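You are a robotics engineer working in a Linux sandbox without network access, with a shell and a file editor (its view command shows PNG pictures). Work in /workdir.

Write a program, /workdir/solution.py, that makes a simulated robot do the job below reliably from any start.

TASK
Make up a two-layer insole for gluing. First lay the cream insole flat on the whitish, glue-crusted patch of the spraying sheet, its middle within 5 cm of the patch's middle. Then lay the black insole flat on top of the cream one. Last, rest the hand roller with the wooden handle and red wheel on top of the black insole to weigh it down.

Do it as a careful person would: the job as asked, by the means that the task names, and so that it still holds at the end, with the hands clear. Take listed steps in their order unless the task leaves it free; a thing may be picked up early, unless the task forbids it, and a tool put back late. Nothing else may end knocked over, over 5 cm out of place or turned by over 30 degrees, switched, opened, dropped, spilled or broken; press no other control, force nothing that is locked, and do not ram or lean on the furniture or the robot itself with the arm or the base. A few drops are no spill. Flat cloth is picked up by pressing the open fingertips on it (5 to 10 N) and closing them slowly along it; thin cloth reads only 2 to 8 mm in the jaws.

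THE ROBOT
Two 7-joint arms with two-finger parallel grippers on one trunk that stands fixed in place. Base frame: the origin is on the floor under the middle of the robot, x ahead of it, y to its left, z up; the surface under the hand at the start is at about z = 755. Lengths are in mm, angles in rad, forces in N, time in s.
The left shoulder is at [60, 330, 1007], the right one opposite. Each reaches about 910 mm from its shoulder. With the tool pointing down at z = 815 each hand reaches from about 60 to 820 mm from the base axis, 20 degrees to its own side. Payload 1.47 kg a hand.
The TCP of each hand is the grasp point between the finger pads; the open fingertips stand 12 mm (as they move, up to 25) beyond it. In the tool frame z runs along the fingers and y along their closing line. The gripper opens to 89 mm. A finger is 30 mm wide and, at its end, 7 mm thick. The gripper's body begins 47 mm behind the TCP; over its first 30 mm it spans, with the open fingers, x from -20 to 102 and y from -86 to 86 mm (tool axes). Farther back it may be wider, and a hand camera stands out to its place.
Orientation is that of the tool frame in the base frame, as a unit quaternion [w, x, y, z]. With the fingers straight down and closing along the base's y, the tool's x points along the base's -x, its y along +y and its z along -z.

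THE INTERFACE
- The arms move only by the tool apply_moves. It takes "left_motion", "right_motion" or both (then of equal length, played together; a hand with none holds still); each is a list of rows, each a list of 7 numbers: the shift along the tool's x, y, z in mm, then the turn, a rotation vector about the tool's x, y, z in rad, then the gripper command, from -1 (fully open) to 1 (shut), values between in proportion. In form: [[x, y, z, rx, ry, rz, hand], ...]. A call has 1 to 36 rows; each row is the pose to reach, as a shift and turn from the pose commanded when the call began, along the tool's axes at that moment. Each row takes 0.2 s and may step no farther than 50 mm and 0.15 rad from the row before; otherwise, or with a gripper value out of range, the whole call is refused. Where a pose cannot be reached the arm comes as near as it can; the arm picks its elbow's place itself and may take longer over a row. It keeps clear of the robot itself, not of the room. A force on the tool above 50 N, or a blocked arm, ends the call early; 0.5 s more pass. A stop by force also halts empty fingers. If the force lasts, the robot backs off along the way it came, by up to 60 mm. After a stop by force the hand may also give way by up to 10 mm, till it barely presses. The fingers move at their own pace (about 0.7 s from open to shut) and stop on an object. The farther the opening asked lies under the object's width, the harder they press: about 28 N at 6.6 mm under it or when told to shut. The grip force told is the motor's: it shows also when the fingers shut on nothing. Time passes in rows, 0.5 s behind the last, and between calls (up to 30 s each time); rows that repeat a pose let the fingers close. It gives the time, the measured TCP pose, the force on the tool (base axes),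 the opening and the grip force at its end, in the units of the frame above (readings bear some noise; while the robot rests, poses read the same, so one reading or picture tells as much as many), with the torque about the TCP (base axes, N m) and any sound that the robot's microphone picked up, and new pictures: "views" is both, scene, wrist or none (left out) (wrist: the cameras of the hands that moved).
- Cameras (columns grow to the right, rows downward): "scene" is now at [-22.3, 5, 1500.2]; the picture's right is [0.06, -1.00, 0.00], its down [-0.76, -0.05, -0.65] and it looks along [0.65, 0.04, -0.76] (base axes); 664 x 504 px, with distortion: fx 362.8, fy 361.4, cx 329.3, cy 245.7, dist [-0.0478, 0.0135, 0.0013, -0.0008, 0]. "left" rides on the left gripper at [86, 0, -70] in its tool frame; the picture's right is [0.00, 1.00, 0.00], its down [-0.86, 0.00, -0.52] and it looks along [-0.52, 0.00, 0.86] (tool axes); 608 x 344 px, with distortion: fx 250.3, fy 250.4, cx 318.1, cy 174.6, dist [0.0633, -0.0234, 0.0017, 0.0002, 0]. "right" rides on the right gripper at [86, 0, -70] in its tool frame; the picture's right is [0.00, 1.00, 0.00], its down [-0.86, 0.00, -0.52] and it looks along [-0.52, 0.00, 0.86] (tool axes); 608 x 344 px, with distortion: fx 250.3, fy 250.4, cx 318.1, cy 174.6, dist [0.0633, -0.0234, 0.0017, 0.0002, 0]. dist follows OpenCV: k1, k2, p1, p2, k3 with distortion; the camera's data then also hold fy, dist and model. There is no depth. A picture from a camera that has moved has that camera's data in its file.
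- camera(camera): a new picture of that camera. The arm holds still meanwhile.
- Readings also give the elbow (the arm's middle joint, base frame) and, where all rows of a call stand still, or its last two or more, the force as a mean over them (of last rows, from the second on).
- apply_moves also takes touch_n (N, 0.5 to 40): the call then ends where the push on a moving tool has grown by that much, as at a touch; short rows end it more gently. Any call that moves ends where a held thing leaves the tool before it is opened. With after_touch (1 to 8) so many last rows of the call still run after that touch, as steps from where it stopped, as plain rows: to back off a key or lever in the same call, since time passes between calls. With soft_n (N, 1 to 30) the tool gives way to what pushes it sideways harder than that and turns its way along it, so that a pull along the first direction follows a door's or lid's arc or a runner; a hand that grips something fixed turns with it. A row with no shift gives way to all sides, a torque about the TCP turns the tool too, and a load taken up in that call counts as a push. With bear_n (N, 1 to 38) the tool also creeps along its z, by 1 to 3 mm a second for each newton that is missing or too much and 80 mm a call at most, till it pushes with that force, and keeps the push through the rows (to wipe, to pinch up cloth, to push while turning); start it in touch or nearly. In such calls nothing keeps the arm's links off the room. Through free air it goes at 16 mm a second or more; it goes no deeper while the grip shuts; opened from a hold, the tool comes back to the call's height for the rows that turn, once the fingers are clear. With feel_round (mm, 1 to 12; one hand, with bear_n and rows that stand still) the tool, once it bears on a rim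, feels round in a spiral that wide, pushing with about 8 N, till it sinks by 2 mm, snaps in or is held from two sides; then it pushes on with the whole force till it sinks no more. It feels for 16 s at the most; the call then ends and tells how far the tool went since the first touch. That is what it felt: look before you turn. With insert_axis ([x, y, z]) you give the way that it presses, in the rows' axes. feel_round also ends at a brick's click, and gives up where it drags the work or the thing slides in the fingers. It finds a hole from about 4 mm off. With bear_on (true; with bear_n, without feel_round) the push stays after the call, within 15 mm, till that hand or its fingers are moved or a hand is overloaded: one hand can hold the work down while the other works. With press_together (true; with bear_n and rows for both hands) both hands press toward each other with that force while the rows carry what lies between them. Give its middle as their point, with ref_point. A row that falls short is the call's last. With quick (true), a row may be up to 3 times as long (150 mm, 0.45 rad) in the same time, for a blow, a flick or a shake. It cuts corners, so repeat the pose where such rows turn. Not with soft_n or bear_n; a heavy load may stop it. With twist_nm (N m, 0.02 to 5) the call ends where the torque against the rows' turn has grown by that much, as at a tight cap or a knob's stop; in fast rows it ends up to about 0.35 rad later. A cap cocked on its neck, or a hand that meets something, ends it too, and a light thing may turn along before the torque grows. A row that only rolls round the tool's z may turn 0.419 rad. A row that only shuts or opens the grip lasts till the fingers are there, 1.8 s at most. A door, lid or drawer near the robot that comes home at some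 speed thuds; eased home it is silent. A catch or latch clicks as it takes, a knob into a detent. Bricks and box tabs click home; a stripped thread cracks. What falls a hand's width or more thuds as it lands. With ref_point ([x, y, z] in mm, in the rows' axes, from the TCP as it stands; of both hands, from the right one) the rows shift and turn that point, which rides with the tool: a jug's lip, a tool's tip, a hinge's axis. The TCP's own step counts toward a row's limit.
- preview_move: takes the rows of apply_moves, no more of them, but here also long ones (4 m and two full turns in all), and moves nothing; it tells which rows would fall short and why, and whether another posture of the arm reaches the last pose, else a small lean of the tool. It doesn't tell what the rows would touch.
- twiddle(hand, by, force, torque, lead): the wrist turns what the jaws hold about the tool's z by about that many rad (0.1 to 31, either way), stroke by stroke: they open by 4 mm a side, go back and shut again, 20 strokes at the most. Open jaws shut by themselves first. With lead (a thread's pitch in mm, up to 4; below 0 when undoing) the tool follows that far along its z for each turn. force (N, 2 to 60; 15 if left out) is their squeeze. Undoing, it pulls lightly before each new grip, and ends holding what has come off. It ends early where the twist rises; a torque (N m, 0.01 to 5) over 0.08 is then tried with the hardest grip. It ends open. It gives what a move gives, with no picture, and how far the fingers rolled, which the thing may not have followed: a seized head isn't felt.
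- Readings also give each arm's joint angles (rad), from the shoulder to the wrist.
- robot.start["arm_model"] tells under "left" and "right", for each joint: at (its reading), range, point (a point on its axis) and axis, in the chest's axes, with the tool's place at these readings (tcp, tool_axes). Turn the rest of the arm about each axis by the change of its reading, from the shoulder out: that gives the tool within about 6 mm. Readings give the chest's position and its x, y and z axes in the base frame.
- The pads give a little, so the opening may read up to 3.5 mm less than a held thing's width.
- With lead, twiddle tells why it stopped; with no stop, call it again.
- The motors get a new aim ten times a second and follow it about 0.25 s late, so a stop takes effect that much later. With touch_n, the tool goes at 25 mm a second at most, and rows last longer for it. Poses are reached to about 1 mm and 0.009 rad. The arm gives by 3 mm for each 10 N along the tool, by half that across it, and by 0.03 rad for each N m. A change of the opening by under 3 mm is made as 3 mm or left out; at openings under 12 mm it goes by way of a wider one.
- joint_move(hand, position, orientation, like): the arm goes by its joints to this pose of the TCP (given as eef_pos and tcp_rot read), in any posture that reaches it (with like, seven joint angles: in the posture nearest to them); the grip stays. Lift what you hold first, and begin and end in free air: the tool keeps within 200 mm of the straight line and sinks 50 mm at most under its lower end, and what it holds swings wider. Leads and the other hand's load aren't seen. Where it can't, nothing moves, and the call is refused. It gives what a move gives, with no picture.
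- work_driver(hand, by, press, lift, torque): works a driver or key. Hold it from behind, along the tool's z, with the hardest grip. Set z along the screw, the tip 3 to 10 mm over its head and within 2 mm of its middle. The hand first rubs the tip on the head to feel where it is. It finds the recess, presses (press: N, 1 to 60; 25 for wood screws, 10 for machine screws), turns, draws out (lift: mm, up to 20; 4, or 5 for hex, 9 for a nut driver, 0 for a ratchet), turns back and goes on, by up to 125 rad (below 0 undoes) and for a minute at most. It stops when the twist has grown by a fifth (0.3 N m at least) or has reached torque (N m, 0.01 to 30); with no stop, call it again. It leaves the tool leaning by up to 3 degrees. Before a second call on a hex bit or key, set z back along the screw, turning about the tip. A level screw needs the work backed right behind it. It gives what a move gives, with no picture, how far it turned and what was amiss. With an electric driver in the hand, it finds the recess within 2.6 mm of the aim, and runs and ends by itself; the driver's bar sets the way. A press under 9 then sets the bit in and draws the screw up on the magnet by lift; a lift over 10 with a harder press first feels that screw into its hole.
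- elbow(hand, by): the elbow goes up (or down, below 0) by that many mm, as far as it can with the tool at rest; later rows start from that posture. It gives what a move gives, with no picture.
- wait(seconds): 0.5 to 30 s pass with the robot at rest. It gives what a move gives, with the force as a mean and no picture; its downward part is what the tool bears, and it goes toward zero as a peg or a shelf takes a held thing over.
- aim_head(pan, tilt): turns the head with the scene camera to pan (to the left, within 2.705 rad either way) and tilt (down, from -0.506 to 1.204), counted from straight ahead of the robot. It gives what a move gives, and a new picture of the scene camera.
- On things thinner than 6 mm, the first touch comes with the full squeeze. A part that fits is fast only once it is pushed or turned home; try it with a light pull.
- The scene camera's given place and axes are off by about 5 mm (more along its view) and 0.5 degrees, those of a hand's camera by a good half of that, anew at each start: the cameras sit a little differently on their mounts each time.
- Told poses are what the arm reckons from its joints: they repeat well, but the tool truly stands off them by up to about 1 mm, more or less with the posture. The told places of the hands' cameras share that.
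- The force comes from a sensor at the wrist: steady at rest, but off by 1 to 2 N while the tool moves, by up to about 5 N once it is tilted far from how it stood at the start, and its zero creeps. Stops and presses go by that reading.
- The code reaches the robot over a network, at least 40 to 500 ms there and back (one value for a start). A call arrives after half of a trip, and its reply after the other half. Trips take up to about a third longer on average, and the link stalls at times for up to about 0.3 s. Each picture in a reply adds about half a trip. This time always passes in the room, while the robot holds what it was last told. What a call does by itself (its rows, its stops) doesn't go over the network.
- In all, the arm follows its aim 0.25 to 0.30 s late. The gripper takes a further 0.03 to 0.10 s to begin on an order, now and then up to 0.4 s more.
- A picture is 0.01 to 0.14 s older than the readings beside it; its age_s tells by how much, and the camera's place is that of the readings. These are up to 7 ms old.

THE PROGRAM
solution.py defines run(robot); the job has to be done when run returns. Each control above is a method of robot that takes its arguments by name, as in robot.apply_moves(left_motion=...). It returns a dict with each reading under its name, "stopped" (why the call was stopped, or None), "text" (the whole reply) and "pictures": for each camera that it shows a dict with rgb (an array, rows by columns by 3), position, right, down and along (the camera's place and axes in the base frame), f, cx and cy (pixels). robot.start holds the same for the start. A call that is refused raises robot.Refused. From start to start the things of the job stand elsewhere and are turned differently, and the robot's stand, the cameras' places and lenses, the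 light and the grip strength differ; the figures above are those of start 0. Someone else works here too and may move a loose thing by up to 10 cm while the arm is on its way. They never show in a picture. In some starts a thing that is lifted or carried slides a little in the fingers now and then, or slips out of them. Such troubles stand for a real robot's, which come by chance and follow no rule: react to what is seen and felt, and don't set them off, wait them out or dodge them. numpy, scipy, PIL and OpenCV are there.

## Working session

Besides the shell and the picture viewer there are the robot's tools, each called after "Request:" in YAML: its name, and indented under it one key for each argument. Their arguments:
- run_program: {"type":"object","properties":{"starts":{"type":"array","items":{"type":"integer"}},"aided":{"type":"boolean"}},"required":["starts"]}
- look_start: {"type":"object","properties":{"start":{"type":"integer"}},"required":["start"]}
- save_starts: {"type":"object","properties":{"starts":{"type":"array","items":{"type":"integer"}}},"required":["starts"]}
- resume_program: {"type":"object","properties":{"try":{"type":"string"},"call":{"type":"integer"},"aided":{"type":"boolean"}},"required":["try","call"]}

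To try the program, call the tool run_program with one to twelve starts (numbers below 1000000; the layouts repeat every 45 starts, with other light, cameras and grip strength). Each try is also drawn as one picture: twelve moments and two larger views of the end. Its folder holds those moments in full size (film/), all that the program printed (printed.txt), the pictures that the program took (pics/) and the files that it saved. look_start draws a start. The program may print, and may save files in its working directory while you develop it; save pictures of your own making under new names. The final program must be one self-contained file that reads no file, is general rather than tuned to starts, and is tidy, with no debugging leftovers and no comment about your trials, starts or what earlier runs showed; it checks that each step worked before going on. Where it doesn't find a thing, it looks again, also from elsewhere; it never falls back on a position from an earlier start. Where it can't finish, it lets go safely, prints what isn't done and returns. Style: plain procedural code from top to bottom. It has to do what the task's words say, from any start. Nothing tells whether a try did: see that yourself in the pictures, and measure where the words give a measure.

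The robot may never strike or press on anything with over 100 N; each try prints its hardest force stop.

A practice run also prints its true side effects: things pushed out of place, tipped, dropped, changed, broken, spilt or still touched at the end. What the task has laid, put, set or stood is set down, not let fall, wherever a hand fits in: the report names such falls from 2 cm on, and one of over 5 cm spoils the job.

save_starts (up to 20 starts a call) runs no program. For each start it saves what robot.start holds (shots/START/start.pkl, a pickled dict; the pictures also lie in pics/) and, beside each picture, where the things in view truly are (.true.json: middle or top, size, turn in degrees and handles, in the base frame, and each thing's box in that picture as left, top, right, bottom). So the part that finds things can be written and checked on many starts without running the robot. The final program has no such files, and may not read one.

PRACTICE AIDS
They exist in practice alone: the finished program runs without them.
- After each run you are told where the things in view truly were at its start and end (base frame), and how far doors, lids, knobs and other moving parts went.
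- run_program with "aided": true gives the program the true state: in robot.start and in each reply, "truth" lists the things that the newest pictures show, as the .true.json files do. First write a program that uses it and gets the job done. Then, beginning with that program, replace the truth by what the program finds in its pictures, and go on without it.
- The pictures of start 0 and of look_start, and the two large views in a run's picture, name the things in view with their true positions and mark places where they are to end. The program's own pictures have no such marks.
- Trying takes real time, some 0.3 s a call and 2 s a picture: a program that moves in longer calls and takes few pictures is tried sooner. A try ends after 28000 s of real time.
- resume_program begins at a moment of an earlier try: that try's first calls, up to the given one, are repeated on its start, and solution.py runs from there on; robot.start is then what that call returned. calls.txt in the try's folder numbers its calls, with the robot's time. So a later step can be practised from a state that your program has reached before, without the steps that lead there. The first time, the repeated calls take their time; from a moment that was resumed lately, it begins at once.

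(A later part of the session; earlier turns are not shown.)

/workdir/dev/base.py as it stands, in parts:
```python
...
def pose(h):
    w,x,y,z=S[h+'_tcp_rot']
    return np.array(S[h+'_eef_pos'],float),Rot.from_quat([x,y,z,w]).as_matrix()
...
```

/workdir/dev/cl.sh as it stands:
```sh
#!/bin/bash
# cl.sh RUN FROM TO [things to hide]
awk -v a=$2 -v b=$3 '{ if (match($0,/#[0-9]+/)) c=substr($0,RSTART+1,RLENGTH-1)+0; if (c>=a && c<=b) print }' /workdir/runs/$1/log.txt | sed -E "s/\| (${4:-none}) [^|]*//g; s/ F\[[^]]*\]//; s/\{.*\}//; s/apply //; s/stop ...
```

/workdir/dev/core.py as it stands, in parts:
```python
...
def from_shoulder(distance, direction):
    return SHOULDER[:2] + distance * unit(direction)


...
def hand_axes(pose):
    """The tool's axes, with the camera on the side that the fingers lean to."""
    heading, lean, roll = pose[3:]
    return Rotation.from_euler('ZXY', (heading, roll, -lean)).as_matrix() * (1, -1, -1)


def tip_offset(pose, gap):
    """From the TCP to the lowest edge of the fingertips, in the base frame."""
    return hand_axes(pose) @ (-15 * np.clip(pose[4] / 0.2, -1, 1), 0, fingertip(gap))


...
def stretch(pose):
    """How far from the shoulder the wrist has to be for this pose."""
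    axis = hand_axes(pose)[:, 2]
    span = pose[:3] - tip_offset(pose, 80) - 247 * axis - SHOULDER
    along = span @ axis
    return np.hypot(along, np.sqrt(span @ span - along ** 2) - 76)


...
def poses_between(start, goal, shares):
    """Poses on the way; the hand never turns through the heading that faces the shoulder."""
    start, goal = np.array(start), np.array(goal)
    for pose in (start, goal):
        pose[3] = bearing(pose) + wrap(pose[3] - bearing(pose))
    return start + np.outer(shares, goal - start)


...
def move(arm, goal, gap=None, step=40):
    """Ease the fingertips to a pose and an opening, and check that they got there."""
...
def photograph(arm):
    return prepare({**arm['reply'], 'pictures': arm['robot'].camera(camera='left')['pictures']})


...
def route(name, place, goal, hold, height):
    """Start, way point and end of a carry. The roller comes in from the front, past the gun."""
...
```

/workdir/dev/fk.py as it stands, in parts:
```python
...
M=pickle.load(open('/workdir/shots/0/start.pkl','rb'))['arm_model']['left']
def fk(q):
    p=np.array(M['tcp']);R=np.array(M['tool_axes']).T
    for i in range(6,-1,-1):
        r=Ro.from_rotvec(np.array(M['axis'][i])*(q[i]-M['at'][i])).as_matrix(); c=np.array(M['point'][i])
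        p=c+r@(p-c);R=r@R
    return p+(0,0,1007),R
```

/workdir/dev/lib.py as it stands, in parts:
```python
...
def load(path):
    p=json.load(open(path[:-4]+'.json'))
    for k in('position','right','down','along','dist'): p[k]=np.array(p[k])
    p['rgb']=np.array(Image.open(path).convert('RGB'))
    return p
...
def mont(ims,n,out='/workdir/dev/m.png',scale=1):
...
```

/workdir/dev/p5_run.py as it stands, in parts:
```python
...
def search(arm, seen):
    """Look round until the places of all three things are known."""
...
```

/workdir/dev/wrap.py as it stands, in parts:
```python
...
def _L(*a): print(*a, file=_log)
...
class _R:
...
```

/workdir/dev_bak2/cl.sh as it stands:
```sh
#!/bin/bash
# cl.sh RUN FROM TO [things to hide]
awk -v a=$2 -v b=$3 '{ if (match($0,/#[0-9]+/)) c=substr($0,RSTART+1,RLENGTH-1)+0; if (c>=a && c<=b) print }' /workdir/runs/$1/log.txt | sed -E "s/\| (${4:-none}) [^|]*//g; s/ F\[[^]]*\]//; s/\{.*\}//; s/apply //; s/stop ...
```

```bash
cd /workdir/dev; grep -A32 -E "CARRY_OVER.*\} roller" ../runs/014_start47/log.txt | sed -E 's/\{.*\}//; s/ j\[.*\]//' | cut -c1-230 | grep -v -E "confirm|touch_down" | tail -105 | head -75
```

```text
    #142 apply n22 t263 [589.0, 169.2, 921.4] F[0.4, 0.1, -0.5] gap 88.7 0.0N  
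    #143 apply n22 t268 [454.4, 205.9, 890.7] F[0.7, 0.0, -0.2] gap 88.7 0.1N  
    #144 apply n4 t269 [454.4, 206.4, 841.8] F[0.4, 0.1, 0.0] gap 82.1 0.1N  
    #145 PIC  | cream [773.0, 101.0, 756.0] 2.83 t0 [755.0, 758.0] | black [773.0, 104.0, 759.0] 2.84 t0 [758.0, 761.0] | roller [417.0, 253.0, 763.0] -0.89 t0 [750.0, 777.0]
    #146 apply n3 t271 [454.9, 204.7, 802.8] F[0.4, 0.1, -0.1] gap 82.1 0.1N  
    #147 PIC  | cream [773.0, 101.0, 756.0] 2.83 t0 [755.0, 758.0] | black [773.0, 104.0, 759.0] 2.84 t0 [758.0, 761.0] | roller [417.0, 253.0, 763.0] -0.89 t0 [750.0, 777.0]
    #148 apply n2 t272 [454.0, 206.2, 786.8] F[0.6, 0.0, -0.3] gap 82.1 0.0N  
    #149 apply n15 t274 [454.3, 205.4, 772.4] F[0.0, 0.0, 0.6] gap 82.1 0.0N stopped in row 9 (left hand): the force on the tool changed by as much 
   feel_ground  -> 754.58  
    #150 apply n2 t276 [454.1, 206.3, 775.5] F[0.6, 0.3, -0.3] gap 82.1 0.0N  
    #151 PIC  | cream [773.0, 101.0, 756.0] 2.83 t0 [755.0, 758.0] | black [773.0, 104.0, 759.0] 2.84 t0 [758.0, 761.0] | roller [417.0, 253.0, 763.0] -0.89 t0 [750.0, 777.0]
    #152 apply n12 t279 [454.9, 204.7, 781.0] F[0.5, 0.3, -0.2] gap 58.3 27.2N  
   carry_height  -> 777.00  
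    #153 apply n3 t281 [455.2, 204.4, 802.1] F[1.4, 1.3, 0.8] gap 48.1 1.2N stopped in row 3 (left hand): the held thing left the tool; the comman 
  !! carry_over stopped in row 3 (left hand): the held thing left the tool; the commanded pose is now the measured one
LET_GO 
RELEASE  (461.9,196.4,778.1,2.26,0.20,-0.00) 89.00
    #154 apply n14 t284 [454.2, 205.8, 794.2] F[0.7, 0.1, -0.2] gap 88.7 0.2N  
    #155 apply n3 t285 [453.7, 206.4, 840.4] F[0.6, 0.1, -0.2] gap 88.7 0.0N  
LOOK  (461.5,197.0,825.1,2.26,0.20,-0.00) 300
    #156 apply n20 t290 [439.6, 214.0, 897.2] F[0.6, 0.1, -0.4] gap 88.7 0.0N  
    #157 apply n20 t294 [414.8, 213.1, 954.1] F[0.6, 0.1, -0.5] gap 88.7 0.1N  
    #158 PIC  | cream [773.0, 101.0, 756.0] 2.83 t0 [755.0, 758.0] | black [773.0, 104.0, 759.0] 2.84 t0 [758.0, 761.0] | roller [420.0, 251.0, 764.0] -0.87 t0 [750.0, 777.0]
   detect roller -> (419.7,250.7,5.41) err (-0.3,-0.3,-0.2) 
OPEN_STEP 
CARRY_OVER   roller (787.6,93.5,2.78) (72.0,0.00,3.14,61.0,0.20)
    #159 apply n36 t303 [458.5, 204.4, 891.0] F[0.4, 0.1, -0.3] gap 88.7 0.0N  
    #160 apply n4 t304 [457.8, 204.5, 842.6] F[0.3, -0.1, -0.2] gap 82.1 0.0N  
    #161 PIC  | cream [773.0, 101.0, 756.0] 2.83 t0 [755.0, 758.0] | black [773.0, 104.0, 759.0] 2.84 t0 [758.0, 761.0] | roller [420.0, 251.0, 764.0] -0.87 t0 [750.0, 777.0]
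    #162 apply n3 t306 [457.5, 204.4, 802.8] F[0.4, 0.1, -0.2] gap 82.1 0.0N  
    #163 PIC  | cream [773.0, 101.0, 756.0] 2.83 t0 [755.0, 758.0] | black [773.0, 104.0, 759.0] 2.84 t0 [758.0, 761.0] | roller [420.0, 251.0, 764.0] -0.87 t0 [750.0, 777.0]
    #164 apply n2 t307 [458.1, 204.1, 786.4] F[0.7, -0.1, -0.4] gap 82.1 0.1N  
    #165 apply n14 t309 [457.3, 204.8, 773.0] F[0.3, -0.2, 0.1] gap 82.1 0.1N stopped in row 9 (left hand): the force on the tool changed by as much 
   feel_ground  -> 755.35  
    #166 apply n2 t310 [457.0, 205.1, 776.0] F[0.5, -0.1, -0.5] gap 82.1 0.1N  
    #167 PIC  | cream [773.0, 101.0, 756.0] 2.83 t0 [755.0, 758.0] | black [773.0, 104.0, 759.0] 2.84 t0 [758.0, 761.0] | roller [420.0, 251.0, 764.0] -0.87 t0 [750.0, 777.0]
    #168 apply n12 t314 [458.4, 204.5, 781.9] F[0.4, 0.0, -0.5] gap 58.3 26.4N  
   carry_height  -> 777.00  
    #169 apply n3 t315 [458.2, 203.3, 801.5] F[0.6, 0.0, -2.2] gap 58.3 27.3N  
    #170 apply n36 t323 [428.3, 232.7, 801.6] F[1.1, -2.1, 2.1] gap 53.2 22.1N  
    #171 apply n22 t328 [729.3, 116.3, 799.9] F[-0.4, 0.4, -0.2] gap 52.4 14.5N  
SET_DOWN  roller (787.6,93.5,2.78) (72.0,0.00,3.14,61.0,0.20)
    #172 apply n2 t329 [730.8, 115.5, 799.9] F[0.7, -0.1, -0.6] gap 52.4 14.7N  
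    #173 apply n18 t330 [730.8, 115.3, 799.6] F[0.9, -0.2, 0.0] gap 52.1 14.9N stopped in row 3 (left hand): the force on the tool changed by as much 
RELEASE  (720.4,119.3,775.5,5.92,0.20,0.00) 77
    #174 apply n10 t333 [730.4, 115.5, 794.8] F[0.7, 0.2, -0.4] gap 77.1 0.1N  
    #175 apply n4 t334 [730.9, 115.7, 844.5] F[0.4, 0.3, -0.6] gap 77.1 0.1N  
LOOK  (787.6,93.5,2.78) 300
    #176 apply n10 t337 [726.5, 113.1, 951.7] F[0.5, 0.3, -0.4] gap 88.7 0.0N  
    #177 PIC  | cream [795.0, 72.0, 756.0] 2.97 t0 [755.0, 758.0] | black [807.0, 62.0, 759.0] 3.04 t0 [758.0, 761.0] | roller [787.0, 118.0, 769.0] 3.07 t11 [748.0, 791.0]
   detect roller -> (788.2,118.5,3.06) err (1.2,0.5,-0.8) 
--
CARRY_OVER   roller (459.7,201.1,2.83) (72.0,0.00,3.14,61.0,0.20)
    #178 apply n9 t342 [728.6, 124.1, 890.2] F[0.5, 0.4, -0.3] gap 88.7 0.1N  
    #179 apply n4 t343 [727.6, 123.4, 842.2] F[0.8, 0.2, -0.1] gap 82.1 0.1N  
    #180 PIC  | cream [795.0, 72.0, 756.0] 2.97 t0 [755.0, 758.0] | black [807.0, 62.0, 759.0] 3.04 t0 [758.0, 761.0] | roller [787.0, 118.0, 769.0] 3.07 t11 [748.0, 791.0]
    #181 apply n3 t344 [722.1, 122.9, 802.8] F[0.6, 0.2, -0.3] gap 82.1 0.0N  
    #182 PIC  | cream [795.0, 72.0, 756.0] 2.97 t0 [755.0, 758.0] | black [807.0, 62.0, 759.0] 3.04 t0 [758.0, 761.0] | roller [787.0, 118.0, 769.0] 3.07 t11 [748.0, 791.0]
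    #183 apply n2 t346 [722.2, 121.8, 786.6] F[0.6, 0.2, -0.2] gap 82.1 0.1N  
    #184 apply n14 t347 [722.1, 121.2, 778.8] F[0.2, 0.5, 0.2] gap 82.1 0.1N stopped in row 6 (left hand): the force on the tool changed by as much 
   feel_ground  -> 761.15  
    #185 apply n2 t348 [721.1, 122.2, 781.8] F[0.6, 0.4, -0.5] gap 82.1 0.0N  
    #186 PIC  | cream [795.0, 72.0, 756.0] 2.97 t0 [755.0, 758.0] | black [807.0, 62.0, 759.0] 3.04 t0 [758.0, 761.0] | roller [787.0, 118.0, 769.0] 3.07 t11 [748.0, 791.0]
    #187 apply n12 t352 [720.3, 121.3, 788.1] F[0.9, 0.7, 0.0] gap 57.6 26.6N  
   carry_height  -> 777.00  
    #188 apply n2 t353 [724.0, 122.0, 801.1] F[0.4, 0.4, -2.0] gap 57.2 26.2N  
    #189 apply n25 t359 [428.1, 235.4, 798.9] F[0.8, 0.4, -1.9] gap 57.2 25.8N  
    #190 apply n4 t360 [401.6, 220.2, 801.5] F[0.8, 0.4, -2.0] gap 57.2 25.3N  
SET_DOWN  roller (459.7,201.1,2.83) (72.0,0.00,3.14,61.0,0.20)
    #191 apply n2 t361 [401.7, 220.1, 801.2] F[0.7, 0.3, -2.0] gap 57.2 26.2N  
    #192 apply n19 t364 [400.2, 220.8, 784.1] F[0.5, 0.5, -2.3] gap 57.2 25.3N stopped in row 11 (left hand): the force on the tool changed by as muc 
RELEASE  (391.2,223.2,760.2,5.97,0.20,0.00) 77
    #193 apply n10 t367 [402.8, 218.5, 779.4] F[0.6, 0.4, -0.5] gap 76.4 0.1N  
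    #194 apply n4 t368 [401.8, 220.0, 844.3] F[0.5, 0.4, -0.6] gap 76.4 0.1N  
LOOK  (459.7,201.1,2.83) 300
```

```bash
cd /workdir/dev; sed -n '78,98p' ../runs/014_start51/calls.txt | cut -c1-150; ls ../runs/014_start51/pics | head -60 | tr '\n' ' '; cat h.py
```

```text
78 150.1 s apply_moves
79 150.1 s camera
80 158.5 s apply_moves
81 159.9 s apply_moves
82 160.0 s camera
83 161.2 s apply_moves
84 161.3 s camera
85 162.4 s apply_moves
86 165.4 s apply_moves
87 166.4 s apply_moves
88 166.5 s camera
89 169.9 s apply_moves
90 171.1 s apply_moves
91 177.1 s apply_moves
92 181.9 s apply_moves
93 182.9 s apply_moves
94 185.9 s apply_moves
95 189.1 s apply_moves
96 190.5 s apply_moves
97 193.1 s apply_moves
98 193.2 s camera
000_left.json 000_left.png 000_right.json 000_right.png 000_scene.json 000_scene.png 007_left.json 007_left.png 010_left.json 010_left.png 013_left.json 013_left.png 016_left.json 016_left.png 018_left.json 018_left.png 021_left.json 021_left.png 024_left.json 024_left.png 027_left.json 027_left.png 035_left.json 035_left.png 044_left.json 044_left.png 049_left.json 049_left.png 053_left.json 053_left.png 055_left.json 055_left.png 064_left.json 064_left.png 071_left.json 071_left.png 075_left.json 075_left.png 077_left.json 077_left.png 085_left.json 085_left.png 094_left.json 094_left.png 099_left.json 099_left.png 103_left.json 103_left.png 105_left.json 105_left.png 109_left.json 109_left.png 122_left.json 122_left.png 124_left.json 124_left.png 127_left.json 127_left.png 129_left.json 129_left.png import glob,json,os,re
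from lib import load,mont,start
import lib
exec(open('/workdir/dev/p1_head.py').read()+open('/workdir/dev/p2_vision.py').read())
def pic_from(path,gap=89):
    p=load(path)
    R=np.stack([None]*0 or [np.zeros(3)]*3,1)
    # tool axes from camera axes
    C=np.stack([p['right'],p['down'],p['along']],1)
    M=np.array([[0,-0.857,-0.515],[1,0,0],[0,-0.515,0.857]])
    R=Rotation.from_matrix(C@M.T); tcp=p['position']-R.as_matrix()@(86,0,-70)
    x,y,z,w=R.as_quat()
    return prepare({'pictures':{'left':p},'left_tcp_rot':[w,x,y,z],'left_eef_pos':tcp,'left_finger_gap':gap})
NAMES={'cream':'medium foam insole','black':'large black foam insole','roller':'hand roller','patch':'spraying sheet'}
def truth(s):
    s%=45; T={}
    for c in ['scene','left','right']:
        for t in json.load(open(f'/workdir/shots/{s}/pics/000_{c}.true.json'))['things']: T.setdefault(t['name'],t)
    return {n:np.r_[T[m].get('centre',T[m].get('top'))[:2],np.radians(T[m]['yaw'])] for n,m in NAMES.items()}
def run_pics(r):
    """call number -> (file, gap, truth dict)"""
    files=sorted(glob.glob(f'/workdir/runs/{r}/pics/*_left.png'),key=lambda f:int(os.path.basename(f).split('_')[0]))[1:]
    out={}; gap=89; k=0
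    for l in open(f'/workdir/runs/{r}/log.txt'):
        m=re.search(r' gap ([\d.]+)',l)
        if m: gap=float(m[1])
        m=re.match(r'\s+#(\d+) PIC',l)
        if m and k<len(files):
            T={a:np.array([float(x),float(y),float(t),float(z)]) for a,x,y,z,t in re.findall(r'\| (\w+) \[([-\d.]+), ([-\d.]+), ([-\d.]+)\] ([-\d.]+)',l)}
            out[int(m[1])]=(files[k],gap,T); k+=1
    return out
def show(items,n=2,scale=1.3,gain=1.4):
    ims=[]
    for r,c in items:
        f,g,T=run_pics(r)[c]
        p=pic_from(f,g); im=np.uint8(np.clip(p['rgb']*gain,0,255))
        im[cv2.Canny(p['free']*255,50,100)>0]=(0,255,0)
        cv2.putText(im,f'{r} #{c}',(8,18),0,0.5,(255,255,0),1); ims.append(im)
    mont(ims,n,scale=scale)
```

```bash
cd /workdir/dev; cat > x1.py <<'EOF'

def run(robot):
    robot=_R(robot)
    arm = {'robot': robot, 'reply': robot.start, 'gap': 47, 'width': 59}
    hold=(72.0,0.00,np.pi,61.0,0.20)
    a,v,e=route('roller',np.array([441.2,290.6,4.76]),np.array([786.0,130.6,2.83]),hold,777)
    for p in [a,*poses_between(a,v,(0.33,0.66,1)),*poses_between(v,e,(0.2,0.4,0.6,0.8,1))]:
        move(arm,p,step=25); _L(arm['reply']['left_ft_torque']); photograph(arm)
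EOF
cat core.py wrap.py x1.py > ../solution.py
```

```text
(no output)
```

Request:
resume_program:
  try: "014_start51"
  call: 89
  aided: true

```text
start 51: the program ran to its end; ended at 188 s after 18 calls; force stops 0; side effects: hand roller is still touched; picture: runs/015_start51/film.png
truly, at the start (base frame, mm): medium foam insole middle [696.0, 326.0, 755.0], turned -179.0 degrees; spraying sheet top [785.0, 135.0, 755.0], turned -90.0 degrees; large black foam insole middle [807.0, 519.0, 758.0], turned -152.0 degrees; hand roller middle [441.0, 292.0, 763.0], turned -88.0 degrees; glue flow knob middle [527.0, 39.0, 765.0], turned to 360.0 degrees (shut 0.0, open 360.0); spray width knob middle [527.0, 62.0, 765.0], turned to 180.0 degrees (shut 0.0, open 180.0); glue spray gun middle [618.0, 22.0, 771.0], turned 21.0 degrees; spray gun trigger middle [624.0, 24.0, 771.0], turned to -0.0 degrees (shut 0.0, open 16.0); roller wheel middle [443.0, 215.0, 769.0], turned to -0.0 degrees (shut 0.0, open 360.0); crumpled film scrap middle [718.0, -109.0, 755.0]; rubber band middle [784.0, -28.0, 756.0], turned -75.0 degrees
truly, at the end (base frame, mm): medium foam insole middle [980.0, 101.0, 756.0], turned 178.0 degrees; spraying sheet top [785.0, 135.0, 755.0], turned -90.0 degrees; large black foam insole middle [992.0, 95.0, 760.0], turned 178.0 degrees; hand roller middle [786.0, 132.0, 779.0], turned 164.0 degrees; roller wheel middle [713.0, 154.0, 794.0], turned to 0.0 degrees (shut 0.0, open 360.0); spray gun trigger middle [624.0, 24.0, 771.0], turned to -0.0 degrees (shut 0.0, open 16.0); glue spray gun middle [618.0, 22.0, 771.0], turned 21.0 degrees; rubber band middle [784.0, -28.0, 756.0], turned -75.0 degrees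; spray width knob middle [527.0, 62.0, 765.0], turned to 180.0 degrees (shut 0.0, open 180.0); glue flow knob middle [527.0, 39.0, 765.0], turned to 360.0 degrees (shut 0.0, open 360.0); blue air hose middle [591.0, -499.0, 797.0]; spray can middle [1121.0, 133.0, 835.0], turned -102.0 degrees; small bottle middle [1122.0, 184.0, 813.0], turned -90.0 degrees; lid middle [1122.0, 184.0, 866.0], turned -90.0 degrees; dusty bag of rags middle [1115.0, -14.0, 796.0], turned -121.0 degrees; dusty water bottle middle [1176.0, 172.0, 823.0], turned -90.0 degrees
truly, parts that move: glue flow knob turns from 0 (shut) to 360 (open) degrees: 360 at the start, 360 to 360 on the way, 360 at the end; spray width knob turns from 0 (shut) to 180 (open) degrees: 180 at the start, 180 to 180 on the way, 180 at the end; spray gun trigger turns from 0 (shut) to 16 (open) degrees: -0 at the start, -0 to -0 on the way, -0 at the end; roller wheel turns from 0 (shut) to 360 (open) degrees: -0 at the start, -1 to 0.2 on the way, 0 at the end
```

```bash
cd /workdir/dev; sed -E 's/ j\[.*\]//; s/\| cream [^|]*//' ../runs/015_start51/log.txt | cut -c1-200; python -c "
from h import *
import glob
fs=sorted(glob.glob('/workdir/runs/015_start51/pics/*_left.png'))[-9:]
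mont([np.uint8(np.clip(load(f)['rgb']*1.3,0,255)) for f in fs],3,scale=0.8)"
```

```text
    #1 apply n3 t171 [444.3, 229.6, 801.4] F[-0.1, -0.1, -1.8] gap 58.5 23.9N  
[-0.01, -0.02, -0.01]
    #2 PIC  | black [773.0, 142.0, 759.0] 2.88 t0 [758.0, 761.0] | roller [441.0, 292.0, 788.0] -1.52 t0 [774.0, 802.0]
    #3 apply n10 t174 [442.5, 238.3, 800.8] F[0.1, -0.2, -1.6] gap 58.5 23.3N  
[-0.02, 0.03, -0.01]
    #4 PIC  | black [773.0, 142.0, 759.0] 2.88 t0 [758.0, 761.0] | roller [476.0, 290.0, 782.0] -2.13 t4 [763.0, 802.0]
    #5 apply n10 t177 [440.3, 245.6, 801.1] F[0.0, -0.3, -1.4] gap 58.5 23.7N  
[0.03, 0.03, 0.0]
    #6 PIC  | black [773.0, 142.0, 759.0] 2.88 t0 [758.0, 761.0] | roller [499.0, 267.0, 783.0] -2.78 t4 [764.0, 802.0]
    #7 apply n10 t180 [431.6, 250.2, 801.0] F[0.2, -0.3, -1.3] gap 58.5 23.2N  
[0.06, 0.07, 0.01]
    #8 PIC  | black [773.0, 142.0, 759.0] 2.88 t0 [758.0, 761.0] | roller [490.0, 233.0, 777.0] 2.86 t8 [752.0, 802.0]
    #9 apply n5 t181 [491.2, 230.1, 800.8] F[0.1, -0.2, -1.8] gap 58.5 23.1N  
[0.04, 0.03, -0.01]
    #10 PIC  | black [773.0, 142.0, 759.0] 2.88 t0 [758.0, 761.0] | roller [550.0, 213.0, 777.0] 2.86 t8 [753.0, 802.0]
    #11 apply n5 t183 [550.3, 210.5, 801.5] F[-0.4, -0.4, -1.3] gap 58.5 22.9N  
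[0.09, -0.06, 0.04]
    #12 PIC  | black [809.0, 131.0, 759.0] 2.90 t0 [758.0, 761.0] | roller [609.0, 193.0, 778.0] 2.86 t8 [754.0, 802.0]
    #13 apply n5 t185 [608.7, 189.7, 800.7] F[0.0, 0.1, -1.6] gap 58.5 22.9N  
[0.01, 0.04, -0.01]
    #14 PIC  | black [868.0, 110.0, 759.0] 2.90 t0 [758.0, 761.0] | roller [668.0, 172.0, 778.0] 2.86 t7 [754.0, 802.0]
    #15 apply n5 t186 [668.0, 170.1, 800.6] F[-0.7, 0.1, -1.5] gap 58.5 22.7N  
[0.01, 0.04, -0.01]
    #16 PIC  | black [929.0, 96.0, 759.0] 2.93 t0 [758.0, 761.0] | roller [727.0, 153.0, 778.0] 2.86 t7 [754.0, 802.0]
    #17 apply n5 t188 [727.4, 149.2, 801.0] F[-1.2, 0.2, -1.1] gap 58.5 22.5N  
[0.02, -0.08, 0.02]
    #18 PIC  | black [992.0, 95.0, 760.0] 3.11 t1 [756.0, 763.0] | roller [786.0, 132.0, 778.0] 2.86 t7 [755.0, 802.0]
```

View /workdir/dev/m.png

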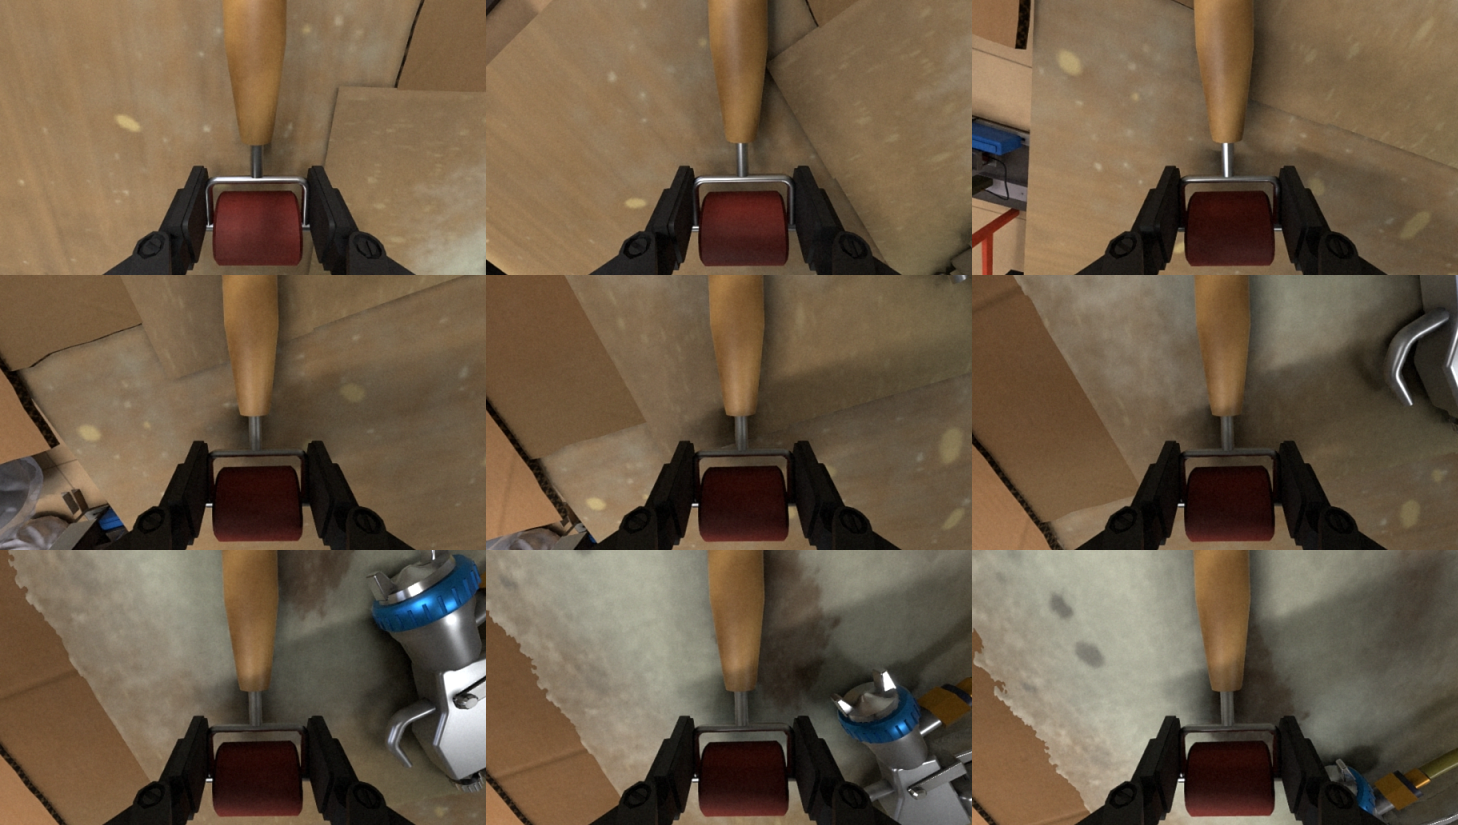

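```bash
cd /workdir/dev; ./cl.sh 014_start58 95 150 'cream|black' 175 | grep -v -E "confirm|touch_down|feel_"
```

```text
    #95 n4 t188 [451.9, -9.3, 842.8] gap 81.6 0.1N j[-0.13, 0.37, 0.82, 2.14, -0.19, 0.62, -0.77]  
    #96 PIC  | roller [450.0, -70.0, 764.0] 1.57 t0 [750.0, 777.0]
    #97 n3 t190 [453.0, -8.3, 802.2] gap 81.6 0.1N j[-0.07, 0.45, 0.74, 2.16, -0.28, 0.52, -0.73]  
    #98 PIC  | roller [450.0, -70.0, 764.0] 1.57 t0 [750.0, 777.0]
    #99 n2 t191 [452.1, -8.9, 786.8] gap 81.6 0.0N j[-0.04, 0.49, 0.71, 2.15, -0.31, 0.50, -0.71]  
    #100 n15 t194 [452.6, -8.9, 767.6] gap 81.6 0.5N j[-0.00, 0.53, 0.66, 2.16, -0.35, 0.45, -0.69] STOP11 force
    #101 n2 t195 [452.6, -8.7, 769.8] gap 81.6 0.0N j[-0.01, 0.53, 0.67, 2.16, -0.34, 0.45, -0.70]  
    #102 PIC  | roller [450.0, -70.0, 764.0] 1.57 t0 [750.0, 777.0]
    #103 n12 t199 [452.7, -7.0, 777.2] gap 58.2 27.7N j[-0.02, 0.51, 0.68, 2.16, -0.33, 0.48, -0.70]  
   carry_height  -> 777.00  
    #104 n4 t200 [447.8, -7.5, 801.2] gap 58.2 27.6N j[-0.06, 0.44, 0.73, 2.18, -0.27, 0.51, -0.69]  
    #105 n30 t207 [424.1, 221.5, 801.1] gap 58.2 27.2N j[-0.30, -0.06, 0.62, 2.73, 0.14, 0.26, -0.16]  
    #106 n3 t208 [397.7, 208.3, 800.5] gap 58.2 27.5N j[-0.22, -0.13, 0.63, 2.80, 0.27, 0.24, -0.19]  
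SET_DOWN  roller (455.1,187.4,2.80) (72.0,0.00,3.14,61.0,0.20)
    #107 n2 t209 [396.6, 208.2, 800.5] gap 58.2 28.0N j[-0.21, -0.13, 0.62, 2.81, 0.28, 0.25, -0.21]  
    #108 n18 t212 [397.4, 208.6, 777.0] gap 58.2 27.0N j[-0.30, -0.02, 0.66, 2.81, 0.07, 0.14, -0.05] STOP14 force
RELEASE  (387.3,211.9,753.0,5.94,0.20,0.00) 77
    #109 n10 t216 [398.4, 208.0, 773.1] gap 77.1 0.1N j[-0.31, 0.00, 0.65, 2.81, -0.00, 0.12, 0.0]  
    #110 n4 t217 [397.5, 207.2, 844.3] gap 77.1 0.1N j[-0.17, -0.31, 0.58, 2.77, 0.37, 0.45, -0.26]  
LOOK  (455.1,187.4,2.80) 300
    #111 n9 t220 [410.6, 204.1, 955.1] gap 89.0 0.0N j[-0.07, -0.67, 0.44, 2.77, 0.49, 0.59, -0.35]  
    #112 PIC  | roller [456.0, 187.0, 763.0] 2.81 t0 [750.0, 777.0]
OPEN_STEP 
CARRY_OVER   roller (835.7,46.5,2.76) (72.0,0.00,3.14,61.0,0.35)
    #113 n5 t221 [399.9, 209.2, 891.8] gap 89.0 0.0N j[-0.08, -0.52, 0.49, 2.83, 0.49, 0.46, -0.33]  
    #114 n4 t223 [398.9, 209.1, 843.5] gap 81.9 0.0N j[-0.06, -0.33, 0.53, 2.88, 0.53, 0.23, -0.35]  
    #115 PIC  | roller [456.0, 187.0, 763.0] 2.81 t0 [750.0, 777.0]
    #116 n3 t224 [396.7, 211.4, 804.7] gap 81.9 0.1N j[-0.02, -0.15, 0.52, 2.90, 0.56, 0.02, -0.39]  
    #117 PIC  | roller [456.0, 187.0, 763.0] 2.81 t0 [750.0, 777.0]
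    #118 n2 t225 [396.4, 210.2, 788.3] gap 81.9 0.0N j[0.01, -0.05, 0.48, 2.89, 0.61, -0.05, -0.44]  
    #119 n15 t228 [395.6, 210.9, 769.1] gap 81.9 0.1N j[0.40, 0.12, 0.20, 2.64, 1.88, -0.12, -1.63] STOP12 force
    #120 n2 t229 [395.5, 210.8, 771.0] gap 81.9 0.0N j[0.27, 0.11, 0.34, 2.67, 1.75, -0.13, -1.49]  
    #121 PIC  | roller [456.0, 187.0, 763.0] 2.81 t0 [750.0, 777.0]
    #122 n12 t233 [393.6, 212.6, 777.3] gap 58.2 27.4N j[0.26, 0.04, 0.35, 2.78, 1.36, -0.10, -1.1]  
   carry_height  -> 777.00  
    #123 n3 t235 [393.0, 209.8, 802.6] gap 58.2 27.3N j[0.01, -0.15, 0.46, 2.92, 0.48, 0.01, -0.31]  
    #124 n4 t236 [421.5, 221.0, 803.0] gap 47.7 0.1N j[0.08, -0.07, 0.32, 2.83, 0.56, 0.01, -0.52] STOP4 the held thing left the tool; the comman 
  !! carry_over STOP4 the held thing left the tool; the commanded pose is now the measured one
LET_GO 
RELEASE  (415.4,223.5,777.7,-0.38,0.35,0.00) 89.00
    #125 n14 t240 [424.1, 220.2, 795.2] gap 89.0 0.0N j[0.10, -0.02, 0.31, 2.82, 0.60, -0.01, -0.56]  
    #126 n3 t241 [424.5, 219.3, 841.5] gap 89.0 0.0N j[0.01, -0.23, 0.35, 2.82, 0.42, 0.19, -0.40]  
LOOK  (415.4,222.9,824.6,-0.38,0.35,0.00) 300
    #127 n7 t243 [381.6, 233.8, 958.6] gap 89.0 0.1N j[-0.00, -0.79, 0.30, 2.82, 0.35, 0.72, -0.27]  
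    #128 PIC  | roller [475.0, 197.0, 764.0] 2.76 t0 [750.0, 777.0]
   detect roller -> (478.0,198.6,2.77) err (3.0,1.6,0.5) 
OPEN_STEP 
CARRY_OVER   roller (835.7,46.5,2.76) (72.0,0.00,3.14,61.0,0.50)
    #129 n6 t246 [418.1, 222.9, 892.4] gap 89.0 0.0N j[0.14, -0.46, 0.22, 2.91, 0.51, 0.20, -0.47]  
    #130 n3 t247 [415.9, 222.7, 846.5] gap 81.9 0.1N j[0.41, -0.26, 0.02, 2.93, 0.67, -0.03, -0.61]  
    #131 PIC  | roller [475.0, 197.0, 764.0] 2.76 t0 [750.0, 777.0]
    #132 n3 t248 [416.6, 222.6, 804.6] gap 81.9 0.1N j[1.44, -0.12, -1.10, 2.96, 0.29, -0.27, -0.36]  
    #133 PIC  | roller [475.0, 197.0, 764.0] 2.76 t0 [750.0, 777.0]
    #134 n2 t249 [413.9, 223.6, 789.1] gap 81.9 0.0N j[2.10, -0.11, -1.81, 2.97, 0.15, -0.36, -0.26]  
    #135 n14 t252 [413.7, 224.5, 770.7] gap 81.9 0.0N j[2.47, -0.25, -2.11, 2.94, 0.38, -0.47, -0.47] STOP11 force
    #136 n2 t253 [414.2, 223.8, 773.8] gap 81.9 0.0N j[2.42, -0.22, -2.08, 2.94, 0.35, -0.45, -0.45]  
    #137 PIC  | roller [475.0, 197.0, 764.0] 2.76 t0 [750.0, 777.0]
    #138 n12 t257 [410.8, 224.5, 779.0] gap 58.2 27.5N j[2.34, -0.18, -2.00, 2.96, 0.30, -0.42, -0.40]  
   carry_height  -> 777.00  
    #139 n3 t259 [410.7, 225.5, 803.4] gap 58.2 27.4N j[1.95, -0.37, -1.42, 2.86, 1.13, -0.44, -1.13]  
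    #140 n2 t260 [417.0, 222.8, 803.1] gap 58.2 27.3N j[1.99, -0.37, -1.47, 2.84, 1.10, -0.43, -1.12]  
    #141 n26 t266 [719.8, 94.4, 803.0] gap 58.2 27.2N j[0.48, 1.37, -1.0, 0.49, -1.99, -1.01, 2.78]  
  !! carry_over the hand fell short of its pose
LET_GO 
    #142 n18 t268 [719.3, 95.5, 789.0] gap 58.2 27.4N j[0.56, 1.39, -1.14, 0.63, -1.80, -1.01, 2.67] STOP9 force
RELEASE  (716.6,96.4,763.0,-0.38,0.50,-0.01) 89.00
    #143 n14 t272 [721.7, 94.1, 780.5] gap 88.3 0.0N j[0.45, 1.47, -1.19, 0.38, -1.79, -1.04, 2.81]  
    #144 n4 t274 [722.5, 94.3, 790.4] gap 88.3 0.1N j[0.48, 1.44, -1.20, 0.44, -1.78, -1.05, 2.78]  
  !! release the hand fell short of its pose
LOOK  (715.9,96.9,772.2,-0.38,0.50,-0.00) 300
UNTWIST 
    #145 n11 t276 [592.2, 329.7, 1050.3] gap 88.3 0.0N j[0.67, 0.59, -1.30, 1.47, -2.12, -1.24, 2.05]  
    #146 joint n0 t281 [592.3, 329.9, 1050.8] gap 88.3 0.1N j[0.02, -0.18, -0.02, 2.21, -0.02, 0.57, 0.01]  
    #147 n15 t285 [654.0, 118.2, 952.3] gap 88.3 0.0N j[0.20, 0.25, 0.13, 1.98, -0.06, 0.37, 0.04]  
    #148 PIC  | roller [785.0, 69.0, 774.0] 2.78 t0 [761.0, 788.0]
   detect roller -> (788.9,69.6,2.77) err (3.9,0.6,-0.2) 
   detect cream -> None  
OPEN_STEP 
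```

```bash
cd /workdir/dev; cat fk.py; python - <<'EOF'
import re,glob
# gap history while holding
for d in sorted(glob.glob('/workdir/runs/01[234]_*')):
    cur=None
    for l in open(d+'/log.txt'):
        m=re.match(r'CARRY_OVER .*\} (\w+) \S+ \((.*)\)',l)
        if m: cur=[m[1],m[2].split(',')[3],[]]; on=False; last=None
        m=re.search(r'gap ([\d.]+) ([\d.]+)N',l)
        if m and cur:
            last=float(m[1])
            if on: cur[2].append(last)
        if cur and 'carry_height' in l: on=True; cur[2].append(last)
        if cur and l.startswith(('RELEASE','LET_GO')):
            g=cur[2]
            if g and (max(g)-min(g)>1.0 or cur[1]=='21.0') and l.startswith('RELEASE'): print(d[-12:],cur)
            cur=None
EOF
```

```text
import pickle,numpy as np
from scipy.spatial.transform import Rotation as Ro
from scipy.optimize import least_squares
M=pickle.load(open('/workdir/shots/0/start.pkl','rb'))['arm_model']['left']
def fk(q):
    p=np.array(M['tcp']);R=np.array(M['tool_axes']).T
    for i in range(6,-1,-1):
        r=Ro.from_rotvec(np.array(M['axis'][i])*(q[i]-M['at'][i])).as_matrix(); c=np.array(M['point'][i])
        p=c+r@(p-c);R=r@R
    return p+(0,0,1007),R
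/012_start46 ['roller', '21.0', [20.3, 20.3, 20.3, 20.3, 20.3, 20.3]]
/012_start48 ['roller', '21.0', [18.7, 18.7, 18.7, 18.7, 18.7, 18.7, 18.7]]
/012_start65 ['black', '67.0', [58.1, 57.0, 57.0, 57.0, 57.0, 57.0, 57.0]]
/012_start65 ['roller', '21.0', [19.2, 19.2, 19.2, 19.2, 19.2, 19.2]]
/012_start72 ['roller', '21.0', [18.5, 18.5, 18.5, 18.5, 18.5, 18.5]]
/013_start65 ['roller', '21.0', [20.3, 20.3, 20.3, 20.3, 20.3, 20.3]]
/014_start47 ['roller', '61.0', [58.3, 58.3, 53.2, 52.4, 52.4, 52.1]]
/014_start65 ['roller', '21.0', [20.6, 20.6, 20.6, 20.6, 20.6, 20.6]]
```

```bash
cd /workdir/dev; cat > j6.py <<'EOF'
from core import *
from fk import *
def ik(pose):
    p=pose[:3]-tip_offset(pose,58); R=hand_axes(pose)
    def res(q):
        a,b=fk([q[0],q[1],0,q[2],q[3],q[4],q[5]]); return np.r_[(a-p)/100,Ro.from_matrix(b@R.T).as_rotvec()]
    r=least_squares(res,[0.3,0.3,2,0,0.2,0]); return r.x,r.cost
for z in (755,777,790):
  for lean in (0,0.2,0.3,0.35,0.4):
    print(z,lean,' '.join('%d:%.2f'%(r,ik(np.r_[from_shoulder(r,-0.3),z,-0.3,lean,0])[0][4]) for r in (330,370,410,450,490,530,600,660,720)))
print(M['range'])
for r in (720,730,740,750,760): p=np.r_[from_shoulder(r,-0.3),758,-0.3,0.2,0]; print(r,stretch(p),ik(p))
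EOF
python j6.py
```

```text
755 0 330:0.43 370:0.46 410:0.50 450:0.55 490:0.61 530:0.67 600:0.81 660:0.96 720:1.26
755 0.2 330:0.14 370:0.17 410:0.20 450:0.25 490:0.31 530:0.37 600:0.49 660:0.63 720:0.82
755 0.3 330:-0.03 370:-0.01 410:0.03 450:0.08 490:0.14 530:0.20 600:0.32 660:0.45 720:0.61
755 0.35 330:-0.13 370:-0.10 410:-0.06 450:-0.01 490:0.05 530:0.11 600:0.23 660:0.36 720:0.51
755 0.4 330:-0.23 370:-0.19 410:-0.15 450:-0.10 490:-0.04 530:0.02 600:0.14 660:0.27 720:0.41
777 0 330:0.52 370:0.54 410:0.57 450:0.61 490:0.66 530:0.72 600:0.85 660:1.01 720:1.31
777 0.2 330:0.24 370:0.25 410:0.28 450:0.32 490:0.37 530:0.42 600:0.54 660:0.67 720:0.85
777 0.3 330:0.08 370:0.09 410:0.11 450:0.15 490:0.20 530:0.25 600:0.37 660:0.49 720:0.65
777 0.35 330:-0.01 370:0.00 410:0.03 450:0.07 490:0.11 530:0.17 600:0.28 660:0.40 720:0.55
777 0.4 330:-0.10 370:-0.09 410:-0.06 450:-0.02 490:0.03 530:0.08 600:0.19 660:0.31 720:0.45
790 0 330:0.57 370:0.58 410:0.61 450:0.65 490:0.69 530:0.75 600:0.88 660:1.03 720:1.34
790 0.2 330:0.30 370:0.30 410:0.32 450:0.36 490:0.40 530:0.45 600:0.57 660:0.70 720:0.88
790 0.3 330:0.15 370:0.14 410:0.16 450:0.19 490:0.24 530:0.29 600:0.40 660:0.51 720:0.67
790 0.35 330:0.07 370:0.06 410:0.08 450:0.11 490:0.15 530:0.20 600:0.31 660:0.42 720:0.57
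790 0.4 330:-0.02 370:-0.03 410:-0.01 450:0.02 490:0.06 530:0.12 600:0.22 660:0.33 720:0.48
[[-3.05433, 3.05433], [-2.02458, 2.05949], [-3.05433, 3.05433], [-0.05236, 3.15905], [-3.05433, 3.05433], [-1.65806, 3.10669], [-3.05433, 3.05433]]
720 608.0364930709885 (array([3.00304517e-01, 9.96595305e-01, 1.12480279e+00, 7.89704552e-05,
       8.20209025e-01, 2.00292865e-04]), np.float64(9.15658334557416e-25))
730 618.0363152898886 (array([3.00294596e-01, 1.04761325e+00, 1.03151536e+00, 7.89791771e-05,
       8.62480665e-01, 1.98767190e-04]), np.float64(1.1576040016070606e-21))
740 628.0361431702312 (array([3.00283609e-01, 1.10707264e+00, 9.22478125e-01, 7.84351839e-05,
       9.12061028e-01, 1.97947436e-04]), np.float64(3.108106316629924e-18))
750 638.0359764458236 (array([3.00270634e-01, 1.18209121e+00, 7.84522185e-01, 7.70122619e-05,
       9.75001597e-01, 1.98167084e-04]), np.float64(2.333200143577586e-26))
760 648.0358148669038 (array([3.00251197e-01, 1.30749697e+00, 5.53248108e-01, 7.30790188e-05,
       1.08087525e+00, 2.01040626e-04]), np.float64(5.546011488082357e-23))
```

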